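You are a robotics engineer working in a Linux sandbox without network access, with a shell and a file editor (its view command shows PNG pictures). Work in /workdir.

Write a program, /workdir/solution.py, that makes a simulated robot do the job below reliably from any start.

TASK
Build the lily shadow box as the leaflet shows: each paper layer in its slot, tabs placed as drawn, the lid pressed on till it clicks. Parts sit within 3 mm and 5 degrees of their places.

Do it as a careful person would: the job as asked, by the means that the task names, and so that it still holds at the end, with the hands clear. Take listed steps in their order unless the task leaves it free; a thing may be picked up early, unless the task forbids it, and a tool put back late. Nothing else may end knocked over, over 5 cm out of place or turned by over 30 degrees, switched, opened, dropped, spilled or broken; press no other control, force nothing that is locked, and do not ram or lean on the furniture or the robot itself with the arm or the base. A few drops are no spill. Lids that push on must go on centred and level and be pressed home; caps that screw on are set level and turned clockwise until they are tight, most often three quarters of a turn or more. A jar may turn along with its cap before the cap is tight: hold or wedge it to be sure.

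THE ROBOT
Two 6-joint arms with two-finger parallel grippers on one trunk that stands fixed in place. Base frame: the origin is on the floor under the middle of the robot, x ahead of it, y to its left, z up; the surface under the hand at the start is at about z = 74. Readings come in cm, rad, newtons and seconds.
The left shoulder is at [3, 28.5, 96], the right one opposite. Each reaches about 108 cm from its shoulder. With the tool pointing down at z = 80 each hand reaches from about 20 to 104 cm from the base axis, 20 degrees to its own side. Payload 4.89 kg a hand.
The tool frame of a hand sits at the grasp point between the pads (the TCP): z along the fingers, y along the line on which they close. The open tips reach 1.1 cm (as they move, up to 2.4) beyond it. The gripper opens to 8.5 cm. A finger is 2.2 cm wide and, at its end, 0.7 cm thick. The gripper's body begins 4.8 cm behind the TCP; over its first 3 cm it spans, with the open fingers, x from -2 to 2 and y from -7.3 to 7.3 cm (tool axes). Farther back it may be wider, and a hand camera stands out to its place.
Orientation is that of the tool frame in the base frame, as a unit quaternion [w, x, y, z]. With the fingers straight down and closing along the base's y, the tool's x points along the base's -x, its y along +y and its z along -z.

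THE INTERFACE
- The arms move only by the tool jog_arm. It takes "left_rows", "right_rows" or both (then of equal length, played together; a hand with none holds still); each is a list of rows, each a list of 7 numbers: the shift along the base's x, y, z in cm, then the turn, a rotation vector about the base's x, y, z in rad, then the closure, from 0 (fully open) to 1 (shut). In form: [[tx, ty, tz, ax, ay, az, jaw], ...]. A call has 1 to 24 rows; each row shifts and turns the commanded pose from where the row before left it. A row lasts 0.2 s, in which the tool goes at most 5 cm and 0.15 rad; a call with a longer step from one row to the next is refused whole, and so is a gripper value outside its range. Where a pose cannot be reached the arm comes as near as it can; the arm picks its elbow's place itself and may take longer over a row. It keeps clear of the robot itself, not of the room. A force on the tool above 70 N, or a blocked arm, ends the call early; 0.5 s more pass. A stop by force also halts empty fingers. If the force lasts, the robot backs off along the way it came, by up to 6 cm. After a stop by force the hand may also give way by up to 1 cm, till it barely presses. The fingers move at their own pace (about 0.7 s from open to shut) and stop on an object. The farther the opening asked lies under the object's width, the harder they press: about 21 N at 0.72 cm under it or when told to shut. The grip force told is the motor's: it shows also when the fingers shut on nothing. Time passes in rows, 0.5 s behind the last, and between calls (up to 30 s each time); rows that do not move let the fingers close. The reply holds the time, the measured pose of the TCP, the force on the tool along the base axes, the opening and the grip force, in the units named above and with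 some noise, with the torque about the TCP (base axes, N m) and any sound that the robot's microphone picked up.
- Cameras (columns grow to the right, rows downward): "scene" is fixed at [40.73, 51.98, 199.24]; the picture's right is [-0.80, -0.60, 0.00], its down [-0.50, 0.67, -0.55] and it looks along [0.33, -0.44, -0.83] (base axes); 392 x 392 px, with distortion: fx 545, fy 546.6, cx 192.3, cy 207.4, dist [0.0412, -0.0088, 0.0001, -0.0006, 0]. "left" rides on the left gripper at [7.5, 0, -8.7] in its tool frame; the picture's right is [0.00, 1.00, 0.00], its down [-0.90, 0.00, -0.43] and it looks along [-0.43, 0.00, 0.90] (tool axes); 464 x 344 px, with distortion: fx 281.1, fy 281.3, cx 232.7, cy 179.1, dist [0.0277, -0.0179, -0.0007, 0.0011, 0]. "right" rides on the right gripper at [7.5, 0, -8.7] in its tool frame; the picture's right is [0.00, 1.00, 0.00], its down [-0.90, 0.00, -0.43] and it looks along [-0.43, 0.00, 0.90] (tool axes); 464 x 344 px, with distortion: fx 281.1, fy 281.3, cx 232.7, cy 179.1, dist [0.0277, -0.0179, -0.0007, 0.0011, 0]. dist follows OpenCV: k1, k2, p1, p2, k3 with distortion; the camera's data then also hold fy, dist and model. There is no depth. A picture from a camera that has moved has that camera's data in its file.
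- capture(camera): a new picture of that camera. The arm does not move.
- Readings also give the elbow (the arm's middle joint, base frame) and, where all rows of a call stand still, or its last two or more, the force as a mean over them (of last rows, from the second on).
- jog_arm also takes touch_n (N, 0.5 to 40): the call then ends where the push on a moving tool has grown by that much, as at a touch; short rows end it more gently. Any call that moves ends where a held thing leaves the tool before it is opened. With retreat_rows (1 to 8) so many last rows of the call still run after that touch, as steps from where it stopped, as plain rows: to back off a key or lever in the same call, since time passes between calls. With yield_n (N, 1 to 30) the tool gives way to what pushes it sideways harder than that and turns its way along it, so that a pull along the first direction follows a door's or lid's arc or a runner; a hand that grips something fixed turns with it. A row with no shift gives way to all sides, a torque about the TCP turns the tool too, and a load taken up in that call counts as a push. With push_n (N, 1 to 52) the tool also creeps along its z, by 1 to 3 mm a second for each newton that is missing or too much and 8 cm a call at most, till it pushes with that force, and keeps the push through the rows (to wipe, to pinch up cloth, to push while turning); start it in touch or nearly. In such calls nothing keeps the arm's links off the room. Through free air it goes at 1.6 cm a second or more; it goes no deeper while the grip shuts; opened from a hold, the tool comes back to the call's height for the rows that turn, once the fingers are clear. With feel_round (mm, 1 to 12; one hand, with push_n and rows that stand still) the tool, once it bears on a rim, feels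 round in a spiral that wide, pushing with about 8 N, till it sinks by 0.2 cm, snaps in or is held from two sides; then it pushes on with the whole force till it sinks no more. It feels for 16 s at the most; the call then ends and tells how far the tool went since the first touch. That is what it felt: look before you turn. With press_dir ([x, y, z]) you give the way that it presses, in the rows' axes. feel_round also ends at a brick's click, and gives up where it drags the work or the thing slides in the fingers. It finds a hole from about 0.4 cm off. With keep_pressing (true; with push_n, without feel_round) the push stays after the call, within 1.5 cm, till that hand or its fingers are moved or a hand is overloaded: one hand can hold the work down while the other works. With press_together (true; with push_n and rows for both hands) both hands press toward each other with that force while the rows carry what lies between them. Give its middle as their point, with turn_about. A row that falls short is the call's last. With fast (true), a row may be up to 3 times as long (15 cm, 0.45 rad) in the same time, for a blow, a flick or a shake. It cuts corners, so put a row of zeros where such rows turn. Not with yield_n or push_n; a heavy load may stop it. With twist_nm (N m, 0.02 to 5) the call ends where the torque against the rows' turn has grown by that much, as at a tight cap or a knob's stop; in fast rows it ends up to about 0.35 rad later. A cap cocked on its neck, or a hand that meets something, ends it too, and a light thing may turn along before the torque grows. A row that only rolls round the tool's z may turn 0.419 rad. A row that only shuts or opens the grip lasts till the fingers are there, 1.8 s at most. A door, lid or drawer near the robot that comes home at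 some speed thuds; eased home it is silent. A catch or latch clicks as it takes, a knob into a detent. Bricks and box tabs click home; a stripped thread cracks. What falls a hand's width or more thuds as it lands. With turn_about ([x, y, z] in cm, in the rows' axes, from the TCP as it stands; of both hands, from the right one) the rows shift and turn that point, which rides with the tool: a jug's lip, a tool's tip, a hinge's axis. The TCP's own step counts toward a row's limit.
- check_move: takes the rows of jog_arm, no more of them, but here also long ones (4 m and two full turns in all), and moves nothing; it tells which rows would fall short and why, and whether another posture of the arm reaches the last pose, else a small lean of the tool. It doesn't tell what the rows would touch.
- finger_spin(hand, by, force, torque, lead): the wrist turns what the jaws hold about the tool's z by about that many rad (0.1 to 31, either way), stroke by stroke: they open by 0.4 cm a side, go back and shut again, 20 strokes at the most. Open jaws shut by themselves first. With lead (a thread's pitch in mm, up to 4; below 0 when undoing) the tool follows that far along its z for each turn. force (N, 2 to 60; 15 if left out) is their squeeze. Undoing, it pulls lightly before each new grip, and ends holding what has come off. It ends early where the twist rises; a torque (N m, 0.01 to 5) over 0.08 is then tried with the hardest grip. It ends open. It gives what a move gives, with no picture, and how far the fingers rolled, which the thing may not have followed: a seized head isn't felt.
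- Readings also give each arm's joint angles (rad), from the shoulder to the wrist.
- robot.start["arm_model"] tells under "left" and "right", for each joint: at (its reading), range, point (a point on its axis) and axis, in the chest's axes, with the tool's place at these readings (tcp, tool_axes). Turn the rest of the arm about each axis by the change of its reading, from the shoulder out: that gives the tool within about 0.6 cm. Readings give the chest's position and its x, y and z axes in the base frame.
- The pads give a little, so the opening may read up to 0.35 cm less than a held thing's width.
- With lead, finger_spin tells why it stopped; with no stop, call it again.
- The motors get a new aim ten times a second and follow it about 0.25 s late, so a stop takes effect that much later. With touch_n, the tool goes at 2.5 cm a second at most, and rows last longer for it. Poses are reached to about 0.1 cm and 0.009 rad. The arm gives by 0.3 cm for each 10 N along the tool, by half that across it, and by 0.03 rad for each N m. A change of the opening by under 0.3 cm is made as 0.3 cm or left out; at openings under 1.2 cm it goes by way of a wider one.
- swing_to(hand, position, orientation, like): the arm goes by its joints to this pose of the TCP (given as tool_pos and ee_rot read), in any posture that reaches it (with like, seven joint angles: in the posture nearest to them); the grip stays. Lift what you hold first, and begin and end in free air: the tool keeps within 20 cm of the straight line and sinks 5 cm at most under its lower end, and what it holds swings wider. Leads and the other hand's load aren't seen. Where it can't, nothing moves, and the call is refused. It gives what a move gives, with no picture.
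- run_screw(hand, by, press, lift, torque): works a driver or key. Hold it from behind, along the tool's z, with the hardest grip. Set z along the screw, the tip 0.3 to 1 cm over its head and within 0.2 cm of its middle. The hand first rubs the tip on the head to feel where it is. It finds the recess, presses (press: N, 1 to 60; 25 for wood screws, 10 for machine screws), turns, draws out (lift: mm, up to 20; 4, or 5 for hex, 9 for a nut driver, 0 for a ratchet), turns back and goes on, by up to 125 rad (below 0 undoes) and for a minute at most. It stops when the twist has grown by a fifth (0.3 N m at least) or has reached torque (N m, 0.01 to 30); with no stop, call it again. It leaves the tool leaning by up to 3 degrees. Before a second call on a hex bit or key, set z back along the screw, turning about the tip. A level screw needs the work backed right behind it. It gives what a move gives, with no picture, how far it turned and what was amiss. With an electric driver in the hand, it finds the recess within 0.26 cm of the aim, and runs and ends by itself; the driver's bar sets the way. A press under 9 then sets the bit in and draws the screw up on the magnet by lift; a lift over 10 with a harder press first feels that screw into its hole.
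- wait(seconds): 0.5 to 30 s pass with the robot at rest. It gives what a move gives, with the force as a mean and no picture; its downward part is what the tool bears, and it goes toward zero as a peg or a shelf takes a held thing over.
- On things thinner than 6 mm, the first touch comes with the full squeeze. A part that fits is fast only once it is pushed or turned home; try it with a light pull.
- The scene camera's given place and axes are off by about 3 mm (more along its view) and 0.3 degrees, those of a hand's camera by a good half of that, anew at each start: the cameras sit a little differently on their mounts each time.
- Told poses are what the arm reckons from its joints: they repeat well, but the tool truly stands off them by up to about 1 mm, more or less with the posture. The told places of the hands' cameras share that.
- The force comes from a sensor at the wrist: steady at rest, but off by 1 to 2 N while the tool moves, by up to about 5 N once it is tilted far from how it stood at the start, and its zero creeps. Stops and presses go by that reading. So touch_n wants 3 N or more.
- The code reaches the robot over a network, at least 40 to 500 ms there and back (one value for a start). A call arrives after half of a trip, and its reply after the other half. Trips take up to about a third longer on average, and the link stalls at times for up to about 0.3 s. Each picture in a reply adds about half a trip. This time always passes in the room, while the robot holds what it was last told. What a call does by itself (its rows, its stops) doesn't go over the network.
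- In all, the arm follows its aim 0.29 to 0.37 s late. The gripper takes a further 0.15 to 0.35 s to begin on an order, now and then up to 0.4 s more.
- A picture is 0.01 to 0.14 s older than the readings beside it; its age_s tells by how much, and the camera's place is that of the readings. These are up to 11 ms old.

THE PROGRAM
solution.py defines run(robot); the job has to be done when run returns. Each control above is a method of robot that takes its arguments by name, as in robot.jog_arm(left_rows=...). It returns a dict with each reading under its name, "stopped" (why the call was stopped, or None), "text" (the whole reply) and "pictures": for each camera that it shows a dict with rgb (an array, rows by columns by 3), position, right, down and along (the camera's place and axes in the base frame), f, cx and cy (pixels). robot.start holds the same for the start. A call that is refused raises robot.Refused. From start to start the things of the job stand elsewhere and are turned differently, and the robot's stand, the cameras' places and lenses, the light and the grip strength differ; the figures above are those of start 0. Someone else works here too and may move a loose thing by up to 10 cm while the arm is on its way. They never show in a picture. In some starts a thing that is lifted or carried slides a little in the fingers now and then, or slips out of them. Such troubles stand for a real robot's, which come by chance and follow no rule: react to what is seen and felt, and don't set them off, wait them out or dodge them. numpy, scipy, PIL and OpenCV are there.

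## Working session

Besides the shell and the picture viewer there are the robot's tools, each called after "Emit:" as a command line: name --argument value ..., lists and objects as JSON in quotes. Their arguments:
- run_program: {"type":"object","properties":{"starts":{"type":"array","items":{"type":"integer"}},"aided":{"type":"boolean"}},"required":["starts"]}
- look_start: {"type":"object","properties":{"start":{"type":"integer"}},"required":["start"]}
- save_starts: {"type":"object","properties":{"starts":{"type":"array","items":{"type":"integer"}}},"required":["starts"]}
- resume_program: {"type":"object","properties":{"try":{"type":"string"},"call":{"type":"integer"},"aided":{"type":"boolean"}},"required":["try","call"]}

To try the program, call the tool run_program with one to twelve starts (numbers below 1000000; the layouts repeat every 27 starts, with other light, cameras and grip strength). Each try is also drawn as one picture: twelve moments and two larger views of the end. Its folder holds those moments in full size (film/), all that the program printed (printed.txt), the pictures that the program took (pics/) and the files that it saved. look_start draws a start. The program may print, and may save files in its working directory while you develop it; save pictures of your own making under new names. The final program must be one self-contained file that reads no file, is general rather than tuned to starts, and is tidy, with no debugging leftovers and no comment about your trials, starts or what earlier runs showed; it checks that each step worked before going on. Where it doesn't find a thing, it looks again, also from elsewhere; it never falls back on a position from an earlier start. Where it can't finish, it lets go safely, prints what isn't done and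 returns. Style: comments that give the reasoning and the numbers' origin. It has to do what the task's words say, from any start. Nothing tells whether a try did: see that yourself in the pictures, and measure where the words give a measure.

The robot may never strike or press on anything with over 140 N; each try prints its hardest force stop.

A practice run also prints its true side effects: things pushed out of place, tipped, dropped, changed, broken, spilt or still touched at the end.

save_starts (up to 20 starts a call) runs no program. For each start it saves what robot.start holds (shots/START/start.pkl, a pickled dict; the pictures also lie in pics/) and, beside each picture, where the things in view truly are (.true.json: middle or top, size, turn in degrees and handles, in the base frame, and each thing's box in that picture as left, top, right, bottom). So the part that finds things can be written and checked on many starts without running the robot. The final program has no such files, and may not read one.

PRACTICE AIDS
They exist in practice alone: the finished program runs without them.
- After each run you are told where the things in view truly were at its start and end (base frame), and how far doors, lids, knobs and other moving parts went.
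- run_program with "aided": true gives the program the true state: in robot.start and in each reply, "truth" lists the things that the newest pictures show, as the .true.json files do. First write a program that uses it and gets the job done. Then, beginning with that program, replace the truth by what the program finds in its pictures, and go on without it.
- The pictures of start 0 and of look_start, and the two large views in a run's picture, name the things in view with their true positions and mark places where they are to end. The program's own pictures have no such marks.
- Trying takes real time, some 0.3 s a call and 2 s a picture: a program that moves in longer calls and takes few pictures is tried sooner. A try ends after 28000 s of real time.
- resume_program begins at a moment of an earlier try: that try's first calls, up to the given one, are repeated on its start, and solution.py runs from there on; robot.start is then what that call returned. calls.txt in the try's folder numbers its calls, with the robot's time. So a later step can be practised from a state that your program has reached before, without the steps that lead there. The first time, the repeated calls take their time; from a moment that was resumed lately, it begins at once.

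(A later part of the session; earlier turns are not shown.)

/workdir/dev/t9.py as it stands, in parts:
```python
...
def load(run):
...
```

Emit:
run_program --starts '[7,11,19,25,2,3]' --aided true

```text
start 7: the program ran to its end; ended at 859 s after 455 calls; force stops 0; side effects: none; picture: runs/017_start7/film.png
truly, at the start (base frame, cm): shadow box middle [88.2, -5.6, 80.4], turned 113.0 degrees; black paper layer middle [80.5, -28.0, 81.6], turned -73.0 degrees; green paper layer middle [89.6, 26.6, 81.6], turned -116.0 degrees; yellow paper layer middle [92.0, -24.5, 81.6], turned -73.0 degrees; red paper layer middle [79.3, 31.7, 81.6], turned -116.0 degrees; pink paper layer middle [86.2, -26.2, 81.6], turned -73.0 degrees; teal paper layer middle [95.0, 24.0, 81.6], turned -116.0 degrees; blue paper layer middle [84.6, 29.1, 81.6], turned -116.0 degrees; cream paper layer middle [74.8, -29.8, 81.6], turned -73.0 degrees; shadow box lid middle [69.8, 1.0, 76.9], turned -147.0 degrees
truly, at the end (base frame, cm): shadow box middle [73.3, 1.9, 80.4], turned 91.0 degrees; shadow box lid middle [73.3, 1.9, 88.9], turned 91.0 degrees

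start 11: the program ran to its end; ended at 905 s after 451 calls; force stops 0; side effects: none; picture: runs/017_start11/film.png
truly, at the start (base frame, cm): shadow box middle [88.1, -5.4, 80.4], turned -95.0 degrees; black paper layer middle [73.2, -26.1, 81.6], turned -116.0 degrees; green paper layer middle [77.5, 20.3, 81.6], turned -55.0 degrees; yellow paper layer middle [83.9, -31.4, 81.6], turned -116.0 degrees; red paper layer middle [68.1, 13.6, 81.6], turned -55.0 degrees; pink paper layer middle [78.5, -28.7, 81.6], turned -116.0 degrees; teal paper layer middle [82.4, 23.7, 81.6], turned -55.0 degrees; blue paper layer middle [73.0, 17.0, 81.6], turned -55.0 degrees; cream paper layer middle [67.8, -23.4, 81.6], turned -116.0 degrees; shadow box lid middle [73.0, -2.0, 76.9], turned -3.0 degrees; slotted rack middle [75.6, -27.3, 75.1], turned -116.0 degrees; slotted rack middle [75.3, 18.7, 75.1], turned -55.0 degrees
truly, at the end (base frame, cm): shadow box middle [68.5, -3.4, 80.4], turned -77.0 degrees; black paper layer middle [73.2, -26.1, 81.6], turned -116.0 degrees; green paper layer middle [77.5, 20.2, 81.6], turned -54.0 degrees; yellow paper layer middle [83.9, -31.4, 81.6], turned -116.0 degrees; red paper layer middle [68.1, -3.4, 81.8], turned -77.0 degrees; pink paper layer middle [69.0, -3.3, 81.8], turned -77.0 degrees; teal paper layer middle [69.8, -3.2, 81.8], turned -77.0 degrees; blue paper layer middle [70.7, -3.0, 81.8], turned -77.0 degrees; cream paper layer middle [71.5, -2.8, 81.8], turned -77.0 degrees; shadow box lid middle [74.6, -48.0, 76.9], turned -30.0 degrees
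Not done: the red layer is nowhere to be seen. Not in place: red layer, yellow layer, green layer, black layer, lid.

start 19: the program ran to its end; ended at 1309 s after 613 calls; force stops 0; side effects: none; picture: runs/017_start19/film.png
truly, at the start (base frame, cm): shadow box middle [81.9, -1.2, 80.4], turned -93.0 degrees; black paper layer middle [82.9, -22.1, 81.6], turned -94.0 degrees; green paper layer middle [91.1, 22.8, 81.6], turned -85.0 degrees; yellow paper layer middle [94.9, -23.0, 81.6], turned -94.0 degrees; red paper layer middle [79.6, 21.8, 81.6], turned -85.0 degrees; pink paper layer middle [88.9, -22.6, 81.6], turned -94.0 degrees; teal paper layer middle [97.1, 23.3, 81.6], turned -85.0 degrees; blue paper layer middle [85.5, 22.3, 81.6], turned -85.0 degrees; cream paper layer middle [76.9, -21.7, 81.6], turned -94.0 degrees; shadow box lid middle [67.1, 1.9, 76.9], turned -112.0 degrees; slotted rack middle [88.3, 22.5, 75.1], turned -85.0 degrees
truly, at the end (base frame, cm): shadow box middle [73.3, 0.0, 80.4], turned -85.0 degrees; black paper layer middle [70.1, -0.2, 81.8], turned -85.0 degrees; green paper layer middle [71.1, -0.1, 81.8], turned -85.0 degrees; yellow paper layer middle [71.9, -0.1, 81.8], turned -85.0 degrees; red paper layer middle [72.9, 0.0, 81.8], turned -85.0 degrees; shadow box lid middle [73.3, 0.0, 88.9], turned -85.0 degrees

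start 25: the program ran to its end; ended at 1224 s after 515 calls; force stops 0; side effects: none; picture: runs/017_start25/film.png
truly, at the start (base frame, cm): shadow box middle [89.5, 6.1, 80.4], turned 149.0 degrees; black paper layer middle [89.9, -15.1, 81.6], turned -93.0 degrees; green paper layer middle [89.1, 34.0, 81.6], turned -75.0 degrees; yellow paper layer middle [101.9, -15.7, 81.6], turned -93.0 degrees; red paper layer middle [77.9, 31.0, 81.6], turned -75.0 degrees; pink paper layer middle [95.9, -15.4, 81.6], turned -93.0 degrees; teal paper layer middle [94.9, 35.5, 81.6], turned -75.0 degrees; blue paper layer middle [83.7, 32.5, 81.6], turned -75.0 degrees; cream paper layer middle [83.9, -14.8, 81.6], turned -93.0 degrees; shadow box lid middle [73.3, 5.0, 76.9], turned 91.0 degrees
truly, at the end (base frame, cm): shadow box middle [72.4, 4.0, 80.4], turned 91.0 degrees; shadow box lid middle [72.4, 4.0, 88.9], turned 90.0 degrees

start 2: the program ran to its end; ended at 862 s after 382 calls; force stops 0; side effects: none; picture: runs/017_start2/film.png
truly, at the start (base frame, cm): shadow box middle [86.7, 1.5, 80.4], turned -95.0 degrees; black paper layer middle [71.4, -21.9, 81.6], turned -98.0 degrees; green paper layer middle [86.2, 35.3, 81.6], turned -71.0 degrees; yellow paper layer middle [83.3, -23.5, 81.6], turned -98.0 degrees; red paper layer middle [75.3, 31.5, 81.6], turned -71.0 degrees; pink paper layer middle [77.3, -22.7, 81.6], turned -98.0 degrees; teal paper layer middle [91.9, 37.3, 81.6], turned -71.0 degrees; blue paper layer middle [81.0, 33.5, 81.6], turned -71.0 degrees; cream paper layer middle [65.4, -21.1, 81.6], turned -98.0 degrees; shadow box lid middle [70.3, 5.8, 76.9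], turned -61.0 degrees; slotted rack middle [74.1, -22.3, 75.1], turned -98.0 degrees
truly, at the end (base frame, cm): shadow box middle [72.4, 2.2, 80.4], turned -90.0 degrees; black paper layer middle [69.3, 2.2, 81.8], turned -90.0 degrees; shadow box lid middle [72.4, 2.2, 88.9], turned -90.0 degrees

start 3: the program ran to its end; ended at 673 s after 384 calls; force stops 0; side effects: none; picture: runs/017_start3/film.png
truly, at the start (base frame, cm): shadow box middle [91.9, -7.2, 80.4], turned -143.0 degrees; black paper layer middle [77.6, -26.2, 81.6], turned -96.0 degrees; green paper layer middle [81.4, 26.0, 81.6], turned -85.0 degrees; yellow paper layer middle [89.5, -27.4, 81.6], turned -96.0 degrees; red paper layer middle [69.9, 25.0, 81.6], turned -85.0 degrees; pink paper layer middle [83.6, -26.8, 81.6], turned -96.0 degrees; teal paper layer middle [87.4, 26.5, 81.6], turned -85.0 degrees; blue paper layer middle [75.9, 25.5, 81.6], turned -85.0 degrees; cream paper layer middle [71.6, -25.6, 81.6], turned -96.0 degrees; shadow box lid middle [83.7, 8.8, 76.9], turned -171.0 degrees; slotted rack middle [78.6, 25.8, 75.1], turned -85.0 degrees
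truly, at the end (base frame, cm): shadow box middle [72.8, 0.0, 80.4], turned -90.0 degrees; black paper layer middle [69.6, 0.0, 81.8], turned -90.0 degrees; green paper layer middle [70.6, 0.0, 81.8], turned -90.0 degrees; yellow paper layer middle [71.4, 0.1, 81.8], turned -90.0 degrees; shadow box lid middle [72.8, 0.0, 88.9], turned 90.0 degrees
```

```bash
cd /workdir; for s in 7 11 19 25 2 3; do echo "=== $s"; grep -nE "LOST|FAILED|NO GRIP|fallen|pick |hand over|set down|home\?|NOT SEEN|stopped|go: no|lid pressed|TRUTH" runs/017_start$s/log.txt | cut -c1-190; done
```

```text
=== 7
3: 11   pick lid left thick 1.4 drawback 0.0 [0.   0.   6.29] lean 0.00
6: 20   set down lid [86.5  54.   80.29]
7: 27       TRUTH shadow box lid [69.8, 1.0, 76.9] -> [86.5, 54.0, 76.9] 150.0 0
11: 43       TRUTH shadow box [88.2, -5.6, 80.4] -> [73.2, 1.8, 80.4] 90.0 0
24: 98   home? cream layer 0.98 456 box 0.98 [-0.1   0.04 -0.08]
34:131   home? blue layer 0.98 447 box 0.99 [-0.04  0.07  0.07]
37:147       TRUTH rack left [87.1, 27.9, 75.1] -> [82.6, 31.0, 75.1] -116.0 0
47:179   home? teal layer 0.94 399 box 1.00 [-0.01 -0.26 -0.04]
56:211   home? pink layer 0.98 411 box 0.99 [0.04 0.02 0.06]
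69:247   home? red layer 0.96 252 box 0.99 [ 0.07 -0.26  0.04]
80:281   home? yellow layer 0.92 389 box 0.99 [-0.04 -0.26  0.04]
89:315   home? green layer 0.93 397 box 0.97 [ 0.08 -0.11 -0.05]
162:375       TRUTH shadow box [73.2, 1.9, 80.4] -> [74.2, 1.9, 80.9] 91.0 8
163:375       TRUTH green paper layer [75.5, 2.0, 81.8] -> [76.6, 2.0, 82.0] 91.0 8
164:375       TRUTH yellow paper layer [74.6, 2.0, 81.8] -> [75.7, 2.0, 82.1] 90.0 8
165:375       TRUTH red paper layer [73.7, 1.9, 81.8] -> [74.8, 2.0, 82.3] 91.0 8
166:375       TRUTH pink paper layer [72.7, 1.9, 81.8] -> [73.9, 1.9, 82.4] 91.0 8
167:375       TRUTH teal paper layer [71.8, 1.9, 81.8] -> [73.0, 1.9, 82.5] 91.0 8
168:375       TRUTH blue paper layer [71.0, 1.8, 81.8] -> [72.2, 1.9, 82.6] 91.0 8
169:375       TRUTH cream paper layer [70.0, 1.8, 81.8] -> [71.3, 1.8, 82.7] 90.0 8
171:380       TRUTH shadow box [74.2, 1.9, 80.9] -> [73.3, 1.9, 80.4] 90.0 0
182:398   home? black layer 0.94 413 box 0.98 [0.05 0.24 0.04]
183:398   pick lid left thick 1.4 drawback 0.0 [0.   0.   6.29] lean 0.00
192:426   lid pressed 0.08786437561252569 [-7.7  2.3 24.3] True
193:432       TRUTH shadow box lid [73.4, 1.9, 90.1] -> [73.3, 1.9, 88.9] 91.0 0
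194:433   home? lid 0.99 960 box 1.00 [-0.02  0.14  0.1 ]
197:450       TRUTH rack left [82.6, 31.0, 75.1] -> [87.1, 27.8, 75.1] -116.0 0
=== 11
3: 11   pick lid right thick 1.4 drawback 0.0 [0.   0.   6.29] lean 0.00
6: 20   set down lid [ 74.5  -48.    80.29]
7: 27       TRUTH shadow box lid [73.0, -2.0, 76.9] -> [74.6, -48.0, 76.9] -30.0 0
11: 42       TRUTH shadow box [88.1, -5.4, 80.4] -> [70.4, -4.0, 80.4] -90.0 0
27: 96   home? cream layer 0.95 283 box 0.99 [ 0.04 -0.04 -0.09]
36:127   home? blue layer 0.92 432 box 0.99 [-0.22  0.21 -0.05]
45:158   home? teal layer 0.92 435 box 1.00 [ 0.06  0.3  -0.06]
54:189   home? pink layer 0.92 280 box 0.99 [0.03 0.02 0.05]
63:221   home? red layer 0.91 432 box 0.97 [0.14 0.36 0.02]
79:237   fallen red layer 0.91 sup 0.86 [71.57 -3.72 82.11] ERR [1.57 0.38 0.31] tilt 15/0
92:245   fallen red layer 1.03 sup 0.77 [70.53 -4.07 82.18] ERR [0.53 0.03 0.38] tilt 3/0
93:245   pick red layer right thick 0.4 drawback 0.0 [3.9 1.1 0. ] lean 0.05
103:275   home? red layer 0.94 442 box 0.97 [-0.06  0.37  0.05]
119:290   fallen red layer 0.86 sup 0.57 [69.32 -4.43 89.26] ERR [-0.58 -0.23  7.46] tilt 165/0
132:298   fallen red layer 0.77 sup 0.66 [70.67 -3.9  82.36] ERR [0.77 0.3  0.56] tilt 8/0
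133:298   pick red layer right thick 0.4 drawback 0.0 [3.9 1.1 0. ] lean 0.15
143:328   home? red layer 0.79 200 box 0.98 [ 0.24 -0.01 -0.45]
159:343   fallen red layer 0.85 sup 0.83 [70.59 -4.21 82.43] ERR [ 1.19 -0.11  0.63] tilt 12/0
172:351   fallen red layer 0.86 sup 0.59 [70.5  -4.46 81.84] ERR [ 1.1  -0.36  0.04] tilt 12/0
173:351   pick red layer right thick 0.4 drawback 0.0 [3.9 1.1 0. ] lean 0.21
176:363       TRUTH shadow box [69.8, -4.1, 80.4] -> [68.5, -3.4, 80.4] -77.0 0
185:386   home? red layer 0.64 167 box 1.00 [ 0.21  0.06 -0.46]
201:401   fallen red layer 0.87 sup 0.62 [67.3  -2.74 91.82] ERR [-0.8   0.66 10.02] tilt 179/0
214:409   fallen red layer 0.86 sup 0.80 [69.53 -2.98 82.15] ERR [1.43 0.42 0.35] tilt 14/0
230:420   fallen red layer 0.83 sup 0.75 [68.99 -3.14 83.07] ERR [0.89 0.26 1.27] tilt 12/0
243:428   fallen red layer 0.76 sup 0.49 [67.69 -2.97 92.87] ERR [-0.41  0.43 11.07] tilt 90/0
259:439   fallen red layer 0.84 sup 0.75 [69.4  -2.93 82.23] ERR [1.3  0.47 0.43] tilt 14/0
272:447   fallen red layer 0.68 sup 0.36 [67.55 -2.58 91.91] ERR [-0.55  0.82 10.11] tilt 91/0
=== 19
3: 11   pick lid left thick 1.4 drawback 0.0 [0.   0.   6.29] lean 0.00
6: 21   set down lid [68.5  50.   80.29]
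7: 27       TRUTH shadow box lid [67.1, 1.9, 76.9] -> [68.5, 50.1, 76.9] -90.0 0
11: 41       TRUTH shadow box [81.9, -1.2, 80.4] -> [73.4, 0.1, 80.4] -90.0 0
24: 90   home? cream layer 0.97 452 box 0.98 [ 0.05 -0.02 -0.02]
35:122   home? blue layer 0.92 438 box 0.99 [ 0.03  0.33 -0.06]
38:137       TRUTH green paper layer [91.1, 22.8, 81.6] -> [84.3, 23.2, 81.6] -85.0 4
39:137       TRUTH teal paper layer [97.0, 23.3, 81.6] -> [90.3, 23.8, 81.6] -85.0 4
40:137       TRUTH rack left [88.3, 22.5, 75.1] -> [81.7, 23.0, 75.1] -85.0 0
50:168   home? teal layer 0.92 437 box 0.99 [-0.05  0.29 -0.08]
60:199   home? pink layer 0.96 448 box 0.99 [ 0.08  0.03 -0.05]
70:232   home? red layer 0.94 450 box 0.97 [ 0.07  0.37 -0.03]
86:248   fallen red layer 0.93 sup 0.83 [74.05  0.38 82.54] ERR [1.05 0.28 0.74] tilt 10/0
99:256   fallen red layer 1.00 sup 0.74 [74.03  0.26 82.69] ERR [1.03 0.16 0.89] tilt 10/0
100:256   pick red layer right thick 0.4 drawback 0.8 [4.49 1.3  0.  ] lean 0.33
110:286   home? red layer 0.76 187 box 0.98 [ 0.33  0.03 -0.44]
126:301   fallen red layer 0.86 sup 0.77 [73.98  0.28 82.14] ERR [1.08 0.38 0.34] tilt 9/0
139:309   fallen red layer 1.07 sup 0.81 [73.02 -0.12 82.48] ERR [ 0.12 -0.02  0.68] tilt 1/0
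140:309   pick red layer right thick 0.4 drawback 0.0 [3.9 1.1 0. ] lean 0.02
149:338   home? red layer 0.66 205 box 0.98 [ 0.12  0.25 -0.2 ]
152:354       TRUTH yellow paper layer [94.5, -23.0, 81.6] -> [90.8, -25.4, 81.6] -95.0 4
153:354       TRUTH rack right [85.7, -22.3, 75.1] -> [82.2, -24.7, 75.1] -95.0 0
164:386   home? yellow layer 0.97 460 box 0.99 [-0.04  0.02  0.04]
175:418   home? green layer 0.92 449 box 0.98 [-0.07  0.4  -0.1 ]
189:433   fallen green layer 1.12 sup 0.92 [71.25 -0.29 82.05] ERR [ 0.15 -0.09  0.25] tilt 2/0
200:441   fallen green layer 1.03 sup 0.90 [71.31 -0.13 81.9 ] ERR [0.21 0.07 0.1 ] tilt 2/0
201:441   pick green layer left thick 0.4 drawback 0.0 [-1.7  1.1  0. ] lean 0.04
211:471   home? green layer 0.92 449 box 0.98 [-0.08  0.35 -0.03]
221:502   home? black layer 0.73 335 box 0.97 [ 0.03 -0.33  0.08]
222:502   pick lid left thick 1.4 drawback 0.0 [0.   0.   6.29] lean 0.00
225:514    [stopped: stopped in row 5 (left hand): the held thing left the tool; the commanded pose is now the measured one]
226:515 LOST lid [68.68 50.02 94.61]
240:533   fallen lid 0.82 sup 0.47 [87.02 23.15 80.7 ] ERR [ 18.22 -26.95   3.8 ] tilt 47/0
251:541   fallen lid 1.92 sup 1.00 [68.93 50.08 76.99] ERR [ 0.13 -0.02  0.09] tilt 0/0
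252:541   pick lid left thick 1.4 drawback 0.0 [0.   0.   6.29] lean 0.00
261:567   lid pressed -0.37052859777381286 [-4.9 -1.  25.4] True
262:573       TRUTH shadow box lid [73.4, 0.1, 90.1] -> [73.3, 0.0, 88.9] -85.0 0
263:574   home? lid 1.00 978 box 1.00 [ 0.03 -0.14  0.09]
266:590       TRUTH rack left [81.8, 23.0, 75.1] -> [88.9, 23.0, 75.1] -85.0 0
270:608       TRUTH rack right [82.2, -24.7, 75.1] -> [86.1, -22.8, 75.1] -94.0 0
=== 25
3: 11   pick lid left thick 1.4 drawback 0.0 [0.   0.   6.29] lean 0.00
4: 16       TRUTH shadow box lid [73.3, 5.0, 76.9] -> [70.8, 11.1, 76.9] 96.0 0
6: 16   PICK FAILED 3.2
20: 29   fallen lid 1.75 sup 1.00 [70.65 10.9  76.93] ERR [-0.15 -0.2   0.03] tilt 0/0
31: 37   fallen lid 1.84 sup 1.00 [70.69 10.95 76.94] ERR [-0.11 -0.15  0.04] tilt 0/0
32: 37   pick lid left thick 1.4 drawback 0.0 [0.   0.   6.29] lean 0.00
35: 46   set down lid [ 69.5  -14.    80.29]
36: 53       TRUTH shadow box lid [70.8, 11.1, 76.9] -> [69.5, -13.9, 76.9] 90.0 0
40: 69       TRUTH shadow box [89.5, 6.1, 80.4] -> [72.3, 4.0, 80.4] 90.0 0
52:120   home? cream layer 0.97 457 box 0.97 [-0.13  0.04 -0.07]
65:156   home? blue layer 0.93 422 box 0.99 [-0.09  0.06 -0.02]
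68:173       TRUTH teal paper layer [94.9, 35.5, 81.6] -> [91.9, 35.9, 81.6] -75.0 4
69:173       TRUTH rack left [86.4, 33.2, 75.1] -> [83.6, 33.6, 75.1] -75.0 0
79:205   home? teal layer 0.94 397 box 1.00 [ 0.02 -0.28  0.06]
80:205   pick lid right thick 1.4 drawback 0.0 [0.   0.   6.29] lean 0.00
83:216    [stopped: stopped in row 6 (right hand): the held thing left the tool; the commanded pose is now the measured one]
84:217 LOST lid [ 69.42 -13.94  82.83]
98:235   fallen lid 1.76 sup 1.00 [ 69.3 -14.   77. ] ERR [-0.1 -0.1  0.1] tilt 0/0
109:243   fallen lid 1.90 sup 1.00 [ 69.33 -13.98  77.01] ERR [-0.07 -0.08  0.11] tilt 0/0
110:243   pick lid right thick 1.4 drawback 0.0 [0.   0.   6.29] lean 0.00
113:252   set down lid [ 73.5  -44.    80.29]
114:258       TRUTH shadow box lid [69.4, -13.9, 76.9] -> [73.5, -44.0, 76.9] 90.0 0
118:274       TRUTH rack right [92.8, -15.3, 75.1] -> [80.9, -20.1, 75.1] -92.0 0
129:306   home? pink layer 0.99 409 box 0.99 [0.11 0.02 0.06]
138:337   home? red layer 0.96 252 box 1.00 [ 0.16 -0.24 -0.06]
151:374   home? yellow layer 1.00 239 box 0.98 [ 0.09 -0.28 -0.09]
160:406   home? green layer 0.97 394 box 0.93 [ 0.04 -0.3   0.09]
170:439   home? black layer 0.91 381 box 0.98 [ 0.09  0.33 -0.03]
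171:439   pick lid right thick 1.4 drawback 0.0 [0.   0.   6.29] lean 0.00
180:469   lid pressed 0.06633943587515034 [-5.3 -1.8 23.1] True
181:475       TRUTH shadow box lid [72.4, 4.0, 90.1] -> [72.4, 4.0, 88.9] 90.0 0
182:476   home? lid 0.97 942 box 1.00 [0.06 0.17 0.1 ]
185:493       TRUTH rack left [83.4, 33.6, 75.1] -> [86.1, 33.5, 75.1] -75.0 0
189:510       TRUTH rack right [80.8, -20.1, 75.1] -> [92.7, -15.9, 75.1] -93.0 0
=== 2
3: 11   pick lid left thick 1.4 drawback 0.0 [0.   0.   6.29] lean 0.00
6: 21   set down lid [66.5  20.   80.29]
7: 27       TRUTH shadow box lid [70.3, 5.8, 76.9] -> [66.4, 20.1, 76.9] -90.0 0
11: 41       TRUTH shadow box [86.7, 1.5, 80.4] -> [72.4, 2.2, 80.4] -90.0 0
23: 89   home? cream layer 0.81 381 box 0.93 [ 0.08  0.29 -0.05]
32:119   home? blue layer 0.91 433 box 0.97 [0.02 0.28 0.04]
43:152   home? teal layer 0.91 429 box 0.99 [-0.02  0.27  0.03]
52:182   home? pink layer 0.97 447 box 0.97 [0.09 0.02 0.04]
62:215   home? red layer 0.95 450 box 0.98 [0.01 0.27 0.05]
71:247   home? yellow layer 0.97 459 box 0.99 [-0.02  0.01  0.05]
74:256    [stopped: stopped in row 4 (left hand): the held thing left the tool; the commanded pose is now the measured one]
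75:257 LOST green layer [85.98 36.64 91.53]
89:275   fallen green layer 1.01 sup 0.86 [86.64 35.43 80.33] ERR [-0.06 -0.17 -1.27] tilt 179/3
100:283   fallen green layer 1.30 sup 0.89 [86.88 35.5  81.73] ERR [ 0.18 -0.1   0.13] tilt 2/3
101:283   pick green layer left thick 0.4 drawback 0.0 [-1.7  1.1  0. ] lean 0.03
110:312   home? green layer 0.86 276 box 0.98 [-0.04  0.25 -0.03]
119:342   home? black layer 0.81 373 box 0.95 [ 0.14 -0.33 -0.03]
120:342   pick lid left thick 1.4 drawback 0.0 [0.   0.   6.29] lean 0.00
129:370   lid pressed 0.09206415794908196 [-4.4 -0.9 24.9] True
130:376       TRUTH shadow box lid [72.6, 2.3, 90.1] -> [72.4, 2.2, 88.9] -90.0 0
131:377   home? lid 0.98 955 box 1.00 [ 0.04 -0.18  0.1 ]
=== 3
3: 11   pick lid left thick 1.4 drawback 0.0 [0.   0.   6.29] lean 0.00
6: 20   set down lid [78.5  44.   80.29]
7: 27       TRUTH shadow box lid [83.7, 8.8, 76.9] -> [78.7, 44.0, 76.9] 180.0 0
11: 44       TRUTH shadow box [91.9, -7.2, 80.4] -> [72.8, 0.0, 80.4] -90.0 0
30:105   home? cream layer 0.95 438 box 0.99 [0.02 0.32 0.02]
42:138   home? blue layer 0.92 443 box 0.93 [-0.06  0.26 -0.02]
55:173   home? teal layer 0.96 453 box 0.96 [ 0.03  0.31 -0.04]
68:208   home? pink layer 0.98 456 box 0.99 [ 0.1  -0.    0.02]
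78:240   home? red layer 0.91 436 box 0.98 [-0.05  0.26 -0.07]
91:277   home? yellow layer 0.97 296 box 0.99 [-0.04 -0.01 -0.08]
101:309   home? green layer 0.92 437 box 0.99 [-0.04  0.33 -0.04]
113:342   home? black layer 0.75 226 box 0.98 [ 0.09 -0.25  0.15]
114:342   pick lid left thick 1.4 drawback 0.0 [0.   0.   6.29] lean 0.00
123:372   lid pressed 0.05273425486750227 [-4.7  2.7 24.6] True
124:378       TRUTH shadow box lid [72.9, 0.0, 90.1] -> [72.8, 0.0, 88.9] 90.0 0
125:379   home? lid 0.98 958 box 1.00 [-0.03  0.17  0.08]
```

```bash
cd /workdir; sed -n 80,182p runs/017_start7/log.txt | cut -c1-170
```

```text
281   home? yellow layer 0.92 389 box 0.99 [-0.04 -0.26  0.04]
288   find rack left [82.48 30.66 -2.02] moved 0.74 sup 0.88 seen 505 err [-0.12 -0.34  0.11]
292 took green 0 0.41
299   sight green layer 0 0.95 ['0.98'] [ 0.37 -0.05 -0.27 -0.    0.   -0.  ] ERR [ 0.01 -0.09  0.08] tilt 0/0
303   sight green layer 0 0.94 ['0.98'] [-0.03 -0.02  0.04 -0.    0.   -0.  ] ERR [ 0.02 -0.06  0.04] tilt 0/0
303     off [-0.05 12.37 -0.04]
304     entered [-0.04 10.19 -0.07] [-0.8  1.  -0.2]
306   sight green layer 0 0.96 ['0.95'] [ 0.01 -0.02  0.   -0.   -0.    0.  ] ERR [ 0.11 -0.16  0.06] tilt 0/0
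308     down [0.02 0.04 0.06] [-0.3  0.8  0.3]
315   home? green layer 0.93 397 box 0.97 [ 0.08 -0.11 -0.05]
321   find rack right [ 83.29 -27.57  -1.27] moved 0.76 sup 0.94 seen 491 err [ 0.19 -0.37  0.23]
324 took black 0 0.41
331   sight black layer 0 0.83 ['0.98'] [ 0.4   0.04 -0.26  0.02  0.    0.01] ERR [ 0.19 -0.06 -0.03] tilt 1/0
335   sight black layer 0 0.60 ['0.84'] [ 0.01  0.04 -0.08  0.03 -0.    0.  ] ERR [ 0.33 -0.09  0.  ] tilt 1/1
335   sight black layer 0.12 0.59 ['0.84'] [ 0.01  0.04 -0.08  0.03 -0.12  0.  ] ERR [ 0.33 -0.09  0.  ] tilt 1/1
335   sight black layer -0.12 0.62 ['0.84'] [ 0.01  0.04 -0.08  0.02  0.12  0.  ] ERR [ 0.33 -0.09  0.  ] tilt 1/1
335   sight black layer 0.25 0.33 ['0.89'] [-0.74  0.03  0.35  0.02  0.03  0.  ] ERR [ 0.34 -1.64 -1.28] tilt 16/1
335   sight black layer -0.25 0.61 ['0.84'] [ 0.01  0.04 -0.08  0.02  0.25  0.01] ERR [ 0.34 -0.09  0.  ] tilt 1/1
335   sight black layer 0.4 0.31 ['0.88'] [-0.16  0.02 -0.16  0.02 -0.03  0.01] ERR [ 0.35 -2.99 -0.89] tilt 21/1
335   sight black layer -0.4 0.42 ['0.85'] [ 0.76 -0.03  0.49  0.02  0.18  0.01] ERR [0.36 0.7  0.48] tilt 12/1
335     off [ 0.02 12.5   0.44]
336     off [ 0.04 12.37  0.07]
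337     entered [ 0.04 11.83  0.1 ] [ 0.3 -0.4  0. ]
339   sight black layer 0 0.69 ['0.99'] [-0.01  0.04  0.02  0.03  0.    0.  ] ERR [ 0.53 -0.06  0.01] tilt 2/3
339   sight black layer 0.12 0.69 ['0.99'] [-0.01  0.04  0.02  0.03 -0.12  0.  ] ERR [ 0.53 -0.06  0.02] tilt 2/3
339   sight black layer -0.12 0.69 ['0.99'] [-0.01  0.04  0.02  0.03  0.12  0.  ] ERR [ 0.53 -0.06  0.01] tilt 2/3
339   sight black layer 0.25 0.70 ['0.99'] [-0.01  0.04  0.01  0.03 -0.25 -0.  ] ERR [ 0.53 -0.06  0.02] tilt 2/3
339   sight black layer -0.25 0.69 ['0.99'] [-0.01  0.04  0.02  0.03  0.25  0.01] ERR [ 0.54 -0.06  0.01] tilt 2/3
339   sight black layer 0.4 0.54 ['0.99'] [-0.11  0.05  0.51  0.03 -0.35 -0.01] ERR [ 0.52 -0.31 -0.66] tilt 3/3
339   sight black layer -0.4 0.34 ['0.94'] [ 1.04  0.04 -0.27  0.02  0.07  0.01] ERR [0.61 1.11 2.01] tilt 19/3
344   sight black layer 0 0.61 ['0.97'] [-0.    0.07 -0.02  0.03 -0.    0.  ] ERR [ 0.75 -0.05  0.02] tilt 2/4
344   sight black layer 0.12 0.61 ['0.97'] [-0.    0.07 -0.02  0.04 -0.12 -0.  ] ERR [ 0.74 -0.05  0.02] tilt 2/4
344   sight black layer -0.12 0.61 ['0.97'] [-0.    0.07 -0.02  0.03  0.12  0.  ] ERR [ 0.75 -0.05  0.02] tilt 2/4
344   sight black layer 0.25 0.39 ['0.96'] [ 0.16  0.05  0.3   0.03 -0.1   0.  ] ERR [ 0.73 -1.42 -0.84] tilt 9/4
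344   sight black layer -0.25 0.61 ['0.97'] [-0.    0.07 -0.02  0.03  0.25  0.01] ERR [ 0.75 -0.05  0.02] tilt 2/4
344   sight black layer 0.4 0.27 ['0.96'] [-0.07  0.   -0.43  0.03  0.02  0.01] ERR [ 0.77 -3.44 -0.58] tilt 24/4
344   sight black layer -0.4 0.35 ['0.97'] [ 0.67  0.06 -0.43  0.03  0.05  0.02] ERR [0.9  1.59 2.24] tilt 20/4
344     off [-0.04 13.64  0.47]
345     off [-0.09 13.62  0.25]
346     off [-0.09 13.22  0.25]
347     off [ 0.03 12.07 -0.04]
348     entered [ 0.08 11.93  0.11] [-0.1  0.3  0.2]
350   sight black layer 0 0.52 ['1.00'] [ 0.14  0.06  0.14  0.03 -0.02  0.01] ERR [ 0.68 -0.   -2.12] tilt 2/6
350   sight black layer 0.12 0.49 ['1.00'] [ 0.14  0.02  0.15  0.02 -0.15  0.  ] ERR [ 0.69  0.   -2.14] tilt 2/6
350   sight black layer -0.12 0.67 ['1.00'] [ 0.2   0.07 -1.3   0.02  0.09  0.01] ERR [ 0.78 -0.04 -0.69] tilt 2/6
350   sight black layer 0.25 0.37 ['1.00'] [-0.05  0.01  0.69  0.01 -0.21 -0.  ] ERR [ 0.49 -0.31 -2.94] tilt 3/6
350   sight black layer -0.25 0.46 ['1.00'] [ 0.53  0.06 -1.25  0.02  0.18  0.01] ERR [ 0.79 -0.06 -0.55] tilt 4/6
350   sight black layer 0.4 0.25 ['1.00'] [ 0.28 -0.   -0.74  0.01 -0.05  0.01] ERR [ 0.7  -3.13 -2.3 ] tilt 20/6
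350   sight black layer -0.4 0.27 ['1.00'] [ 0.02 -0.07 -0.4   0.02  0.12  0.  ] ERR [ 0.84  1.88 -0.27] tilt 16/6
355   sight black layer 0 0.58 ['0.99'] [ 0.05  0.01 -0.62  0.03 -0.01  0.  ] ERR [ 1.01 -0.08  0.03] tilt 2/8
355   sight black layer 0.12 0.67 ['0.99'] [ 0.03 -0.06  0.25  0.03 -0.13 -0.  ] ERR [ 0.95 -0.08 -0.85] tilt 2/8
355   sight black layer -0.12 0.57 ['0.99'] [ 0.05  0.   -0.62  0.03  0.11  0.  ] ERR [ 1.02 -0.08  0.03] tilt 2/8
355   sight black layer 0.25 0.50 ['0.99'] [-0.02 -0.06  0.18  0.03 -0.17  0.  ] ERR [ 0.95 -0.55 -1.07] tilt 5/8
355   sight black layer -0.25 0.58 ['0.99'] [ 0.04  0.06 -0.62  0.04  0.24  0.01] ERR [ 1.01 -0.07  0.04] tilt 2/8
355   sight black layer 0.4 0.24 ['0.99'] [ 0.71 -0.03  0.09  0.03 -0.05  0.01] ERR [ 0.93 -3.15 -1.65] tilt 20/8
355   sight black layer -0.4 0.31 ['1.00'] [-0.08 -0.14  0.53  0.03  0.03  0.01] ERR [1.15 1.95 0.65] tilt 21/8
355     off [ 0.05 12.69  0.48]
356     off [ 0.08 12.64  0.25]
357     off [ 0.08 12.64  0.09]
358     off [ 0.01 12.56  0.11]
359     off [-0.08 12.51 -0.05]
361     entered [-0.13 12.46 -0.09] [1.2 0.4 1.5]
363   sight black layer 0 0.64 ['0.97'] [ 0.04 -0.02 -0.03  0.04 -0.04 -0.  ] ERR [ 1.24 -0.07 -0.9 ] tilt 3/10
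363   sight black layer 0.12 0.52 ['0.97'] [ 0.   -0.05  0.08  0.04 -0.06  0.01] ERR [ 1.22 -0.66 -1.38] tilt 4/10
363   sight black layer -0.12 0.65 ['0.96'] [ 0.13  0.06 -0.87  0.04  0.08  0.  ] ERR [ 1.3  -0.1  -0.04] tilt 3/10
363   sight black layer 0.25 0.52 ['0.97'] [-0.01 -0.02  0.06  0.04 -0.19  0.  ] ERR [ 1.21 -0.65 -1.36] tilt 5/10
363   sight black layer -0.25 0.64 ['0.96'] [ 0.13  0.07 -0.87  0.04  0.21  0.01] ERR [ 1.3  -0.11 -0.05] tilt 3/10
363   sight black layer 0.4 0.28 ['0.98'] [-0.53  0.1   0.26  0.05 -0.07  0.01] ERR [ 1.09 -2.03 -2.23] tilt 19/10
363   sight black layer -0.4 0.33 ['0.97'] [ 1.01  0.02  0.59  0.04 -0.05  0.02] ERR [1.47 1.1  0.68] tilt 25/10
368   sight black layer 0 0.66 ['1.00'] [-0.07  0.31  0.02 -0.14 -0.01 -0.05] ERR [-0.02 -0.04  0.  ] tilt 9/13
368   sight black layer 0.12 0.54 ['0.99'] [-0.06  0.33 -0.05 -0.11 -0.13 -0.02] ERR [ 0.24 -0.03  0.05] tilt 7/13
368   sight black layer -0.12 0.64 ['0.97'] [-0.03  0.21 -0.06 -0.1   0.1  -0.02] ERR [ 0.44 -0.06  0.02] tilt 7/13
368   sight black layer 0.25 0.45 ['1.00'] [-0.17  0.23  0.63 -0.03 -0.21  0.01] ERR [ 0.7  -0.29 -0.9 ] tilt 3/13
368   sight black layer -0.25 0.60 ['0.97'] [-0.03  0.22 -0.05 -0.1   0.23 -0.03] ERR [ 0.43 -0.06  0.02] tilt 7/13
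368   sight black layer 0.4 0.51 ['1.00'] [-0.19  0.16  0.65 -0.04 -0.33  0.02] ERR [ 0.7  -0.42 -1.02] tilt 5/13
368   sight black layer -0.4 0.36 ['0.92'] [ 0.12  0.2   0.78 -0.01 -0.04 -0.  ] ERR [1.26 1.63 1.25] tilt 25/13
368     off [ 0.27 13.67 -2.88]
369     off [-0.14 12.86 -0.5 ]
370     off [-0.12 12.64  0.11]
371     off [-0.09 12.45  0.07]
372     off [ 0.07 12.46  0.1 ]
374     entered [ 0.27 10.85 -0.07] [-1.7 -0.1  1.6]
375       TRUTH shadow box [73.2, 1.9, 80.4] -> [74.2, 1.9, 80.9] 91.0 8
375       TRUTH green paper layer [75.5, 2.0, 81.8] -> [76.6, 2.0, 82.0] 91.0 8
375       TRUTH yellow paper layer [74.6, 2.0, 81.8] -> [75.7, 2.0, 82.1] 90.0 8
375       TRUTH red paper layer [73.7, 1.9, 81.8] -> [74.8, 2.0, 82.3] 91.0 8
375       TRUTH pink paper layer [72.7, 1.9, 81.8] -> [73.9, 1.9, 82.4] 91.0 8
375       TRUTH teal paper layer [71.8, 1.9, 81.8] -> [73.0, 1.9, 82.5] 91.0 8
375       TRUTH blue paper layer [71.0, 1.8, 81.8] -> [72.2, 1.9, 82.6] 91.0 8
375       TRUTH cream paper layer [70.0, 1.8, 81.8] -> [71.3, 1.8, 82.7] 90.0 8
376   sight black layer 0 0.84 ['0.45'] [ 0.08 -0.12 -0.25 -0.05 -0.11 -0.  ] ERR [-0.08 -0.01 -0.07] tilt 6/7
380       TRUTH shadow box [74.2, 1.9, 80.9] -> [73.3, 1.9, 80.4] 90.0 0
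381   sight black layer 0 0.78 ['0.97'] [ 0.06 -0.05 -0.11 -0.    0.    0.01] ERR [-0.04 -0.05  0.12] tilt 0/0
381     off [-0.02 12.52  0.25]
382     off [ 0.07 12.42  0.01]
383     off [ 0.01 12.43  0.05]
384     entered [-0.05 10.24 -0.02] [ 0.6 -0.3  0.2]
386   sight black layer 0 0.75 ['0.99'] [ 0.03 -0.08  0.02 -0.01 -0.   -0.  ] ERR [ 0.05 -0.1   0.03] tilt 1/0
388     down [-0.08  2.34  0.07] [ 0.5 -0.2  0.7]
389     down [-0.08  2.3   0.06] [-0.3  0.4  1.4]
390     down [-0.07  2.31  0.08] [-0.2  0.4  0.9]
391     down [-0.07  2.31  0.07] [0.  0.2 0.2]
398   home? black layer 0.94 413 box 0.98 [0.05 0.24 0.04]
```

```bash
cd /workdir; cat dev/shots.py; sed -n 1,40p dev/vt.py
```

```text
import sys,pickle,cv2,numpy as np,re
# usage: shots.py run out scale cols regex
S=pickle.load(open(sys.argv[1]+'/shots.pkl','rb')); out,sc,cols=sys.argv[2],float(sys.argv[3]),int(sys.argv[4])
ims=[]
for k,s in enumerate(S):
    if re.fullmatch(sys.argv[5],s['tag']) or re.fullmatch(sys.argv[5],str(k)):
        i=cv2.resize(np.ascontiguousarray(s['rgb'][...,::-1]),None,fx=sc,fy=sc,interpolation=cv2.INTER_CUBIC if sc>=1 else cv2.INTER_AREA); cv2.putText(i,f"{k} {s['tag']}",(2,12),0,0.45,(0,0,255),1); ims.append(i)
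H=max(i.shape[0] for i in ims);W=max(i.shape[1] for i in ims)
o=np.zeros(((len(ims)+cols-1)//cols*H,cols*W,3),np.uint8)
for k,i in enumerate(ims): o[k//cols*H:k//cols*H+i.shape[0],k%cols*W:k%cols*W+i.shape[1]]=i
cv2.imwrite(out,o)
import pickle,json,glob,sys,time
for f in ('10_geometry','20_shapes','30_vision'): exec(open(f'/workdir/src/{f}.py').read())
np.set_printoptions(precision=3, suppress=True, linewidth=160)
def qT(p,q):
    T=np.eye(4); T[:3,:3]=Rotation.from_quat([q[1],q[2],q[3],q[0]]).as_matrix(); T[:3,3]=p; return T
def grippers(r): return [(qT(r[h+'_tool_pos'],r[h+'_ee_rot']),r[h+'_grip_width']) for h in ('left','right')]
def trueT(t):
    c=np.array(t['centre']); T=pose(c,np.radians(t['yaw'])*Z)
    if 'layer' in t['name']: return T@pose((0,0,6.8))@UPRIGHT
    return T@pose((0,0,-t['size'][2]/2))
def draw(view,bodies,sc=2,reach=1.5,scenery=()):
    im=np.clip(view.image*np.array([160,140,120]),0,255).astype(np.uint8)[...,::-1]
    im=cv2.resize(im,None,fx=sc,fy=sc,interpolation=cv2.INTER_CUBIC)
    for b in bodies:
        P,n,o,w,l=find_edges(view,b,[x for x in [*bodies,*scenery] if x is not b],reach)
        if not len(P): continue
        uv=view.project(P)[0]
        for p,oo,ww in zip(uv,o,w):
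            cv2.circle(im,tuple(np.round(((p+.5)*sc-.5)*16).astype(int)),16,(0,255,0) if abs(oo)<.7 and ww>.3 else (0,0,255),-1,cv2.LINE_AA,4)
    return im
def tile(ims,cols,out):
    H=max(i.shape[0] for i in ims);W=max(i.shape[1] for i in ims)
    o=np.zeros(((len(ims)+cols-1)//cols*H,cols*W,3),np.uint8)
    for k,i in enumerate(ims): o[k//cols*H:k//cols*H+i.shape[0],k%cols*W:k%cols*W+i.shape[1]]=i
    cv2.imwrite(out,o)
RACKS = (("red", "blue", "green", "teal"), ("cream", "black", "pink", "yellow"))
def collect(G,V,body,others,reach,sym=(1,1,1)):
    for v in V:
        P,n,o,w,l=find_edges(v,body,others,reach)
        if not len(P): continue
        own=apply(inverse(body.T),P)
        for p,pw,nn,oo,ww in zip(own,P,n,o,w):
            k=np.abs(body.shape.edges[:,0]-p).sum(1).argmin(); e=body.shape.edges[k]
            ax=[i for i in range(3) if abs(e[1][i])<.5]
            key=tuple((('xyz'[i]),round(float(abs(p[i]) if sym[i] else p[i]),2)) for i in ax)
            uv=v.project(pw)[0]
            g=[nn@(v.project(pw+0.05*body.T[:3,i]*(np.sign(p[i]) if abs(p[i])>1e-6 and sym[i] else 1))[0]-uv)/0.05 for i in ax]
            G.setdefault(key,[]).append((*g,oo,ww))
def show(G,damp=(20,20)):
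    for k,a in sorted(G.items()):
```

```bash
cd /workdir; python3 - <<'E'
import pickle
S=pickle.load(open('runs/017_start7/shots.pkl','rb'))
for k,s in enumerate(S):
    if 325<=s['call']<=352:
        t=[x for x in s['truth'] if 'black' in x['name'] or 'green' in x['name']]
        print(k,s['call'],s['cam'],s['tag'],[(x['name'][:5],x['centre'],x['yaw'],x['tilt']) for x in t], s['read']['right_tool_pos'],s['read']['right_contact_force'])
E
sed -n 325,345p runs/017_start7/calls.txt | cut -c1-260
```

```text
80 330 right sight<hold_over_box [('black', [76.4, 1.4, 97.8], 90.0, 0), ('green', [75.5, 1.9, 81.8], 90.0, 0)] [76.43, -2.73, 105.42] [-0.6, 0.9, -0.5]
81 331 left sight<hold_over_box [('black', [76.4, 1.4, 97.8], 90.0, 0), ('green', [75.5, 1.9, 81.8], 90.0, 0)] [76.43, -2.73, 105.42] [-0.6, 0.9, -0.5]
82 334 right sight<insert_layer [('black', [76.3, 1.9, 94.3], 90.0, 1), ('green', [75.5, 1.9, 81.8], 90.0, 0)] [76.5, -2.28, 101.85] [-0.1, 0.2, 0.1]
83 335 left sight<insert_layer [('black', [76.3, 1.9, 94.3], 90.0, 1), ('green', [75.5, 1.9, 81.8], 90.0, 0)] [76.5, -2.28, 101.85] [-0.1, 0.2, 0.1]
84 338 right sight<insert_layer [('black', [76.1, 1.9, 93.6], 91.0, 3), ('green', [75.4, 1.9, 81.8], 90.0, 0)] [76.52, -2.24, 101.19] [0.3, -0.4, 0.0]
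85 339 left sight<insert_layer [('black', [76.1, 1.9, 93.6], 91.0, 3), ('green', [75.4, 1.9, 81.8], 90.0, 0)] [76.52, -2.24, 101.19] [0.3, -0.4, 0.0]
86 343 right sight<insert_layer [('black', [75.9, 1.8, 95.4], 91.0, 4), ('green', [75.5, 1.9, 81.8], 90.0, 1)] [76.56, -2.34, 102.96] [-0.1, 0.1, 0.8]
87 344 left sight<insert_layer [('black', [75.9, 1.8, 95.4], 91.0, 4), ('green', [75.5, 1.9, 81.8], 90.0, 1)] [76.56, -2.34, 102.96] [-0.1, 0.1, 0.8]
88 349 right sight<insert_layer [('black', [76.0, 1.9, 95.8], 91.0, 6), ('green', [75.5, 1.9, 81.8], 90.0, 0)] [76.73, -2.22, 101.25] [-0.1, 0.3, 0.2]
89 350 left sight<insert_layer [('black', [76.0, 1.9, 95.8], 91.0, 6), ('green', [75.5, 1.9, 81.8], 90.0, 0)] [76.73, -2.22, 101.25] [-0.1, 0.3, 0.2]
325 656.6 s jog_arm
326 658.8 s jog_arm
327 664.5 s jog_arm
328 666.3 s jog_arm
329 670.1 s jog_arm
330 670.3 s capture
331 670.6 s capture
332 672.1 s jog_arm
333 673.9 s jog_arm
334 674.0 s capture
335 674.3 s capture
336 676.3 s jog_arm
337 678.2 s jog_arm
338 678.4 s capture
339 678.7 s capture
340 680.9 s jog_arm
341 682.1 s jog_arm
342 683.5 s jog_arm
343 683.7 s capture
344 684.0 s capture
345 686.0 s jog_arm
```

```bash
cd /workdir; python3 dev/shots.py runs/017_start7 view/a.png 1.5 2 '8[0-5]'
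```

```text
(no output)
```

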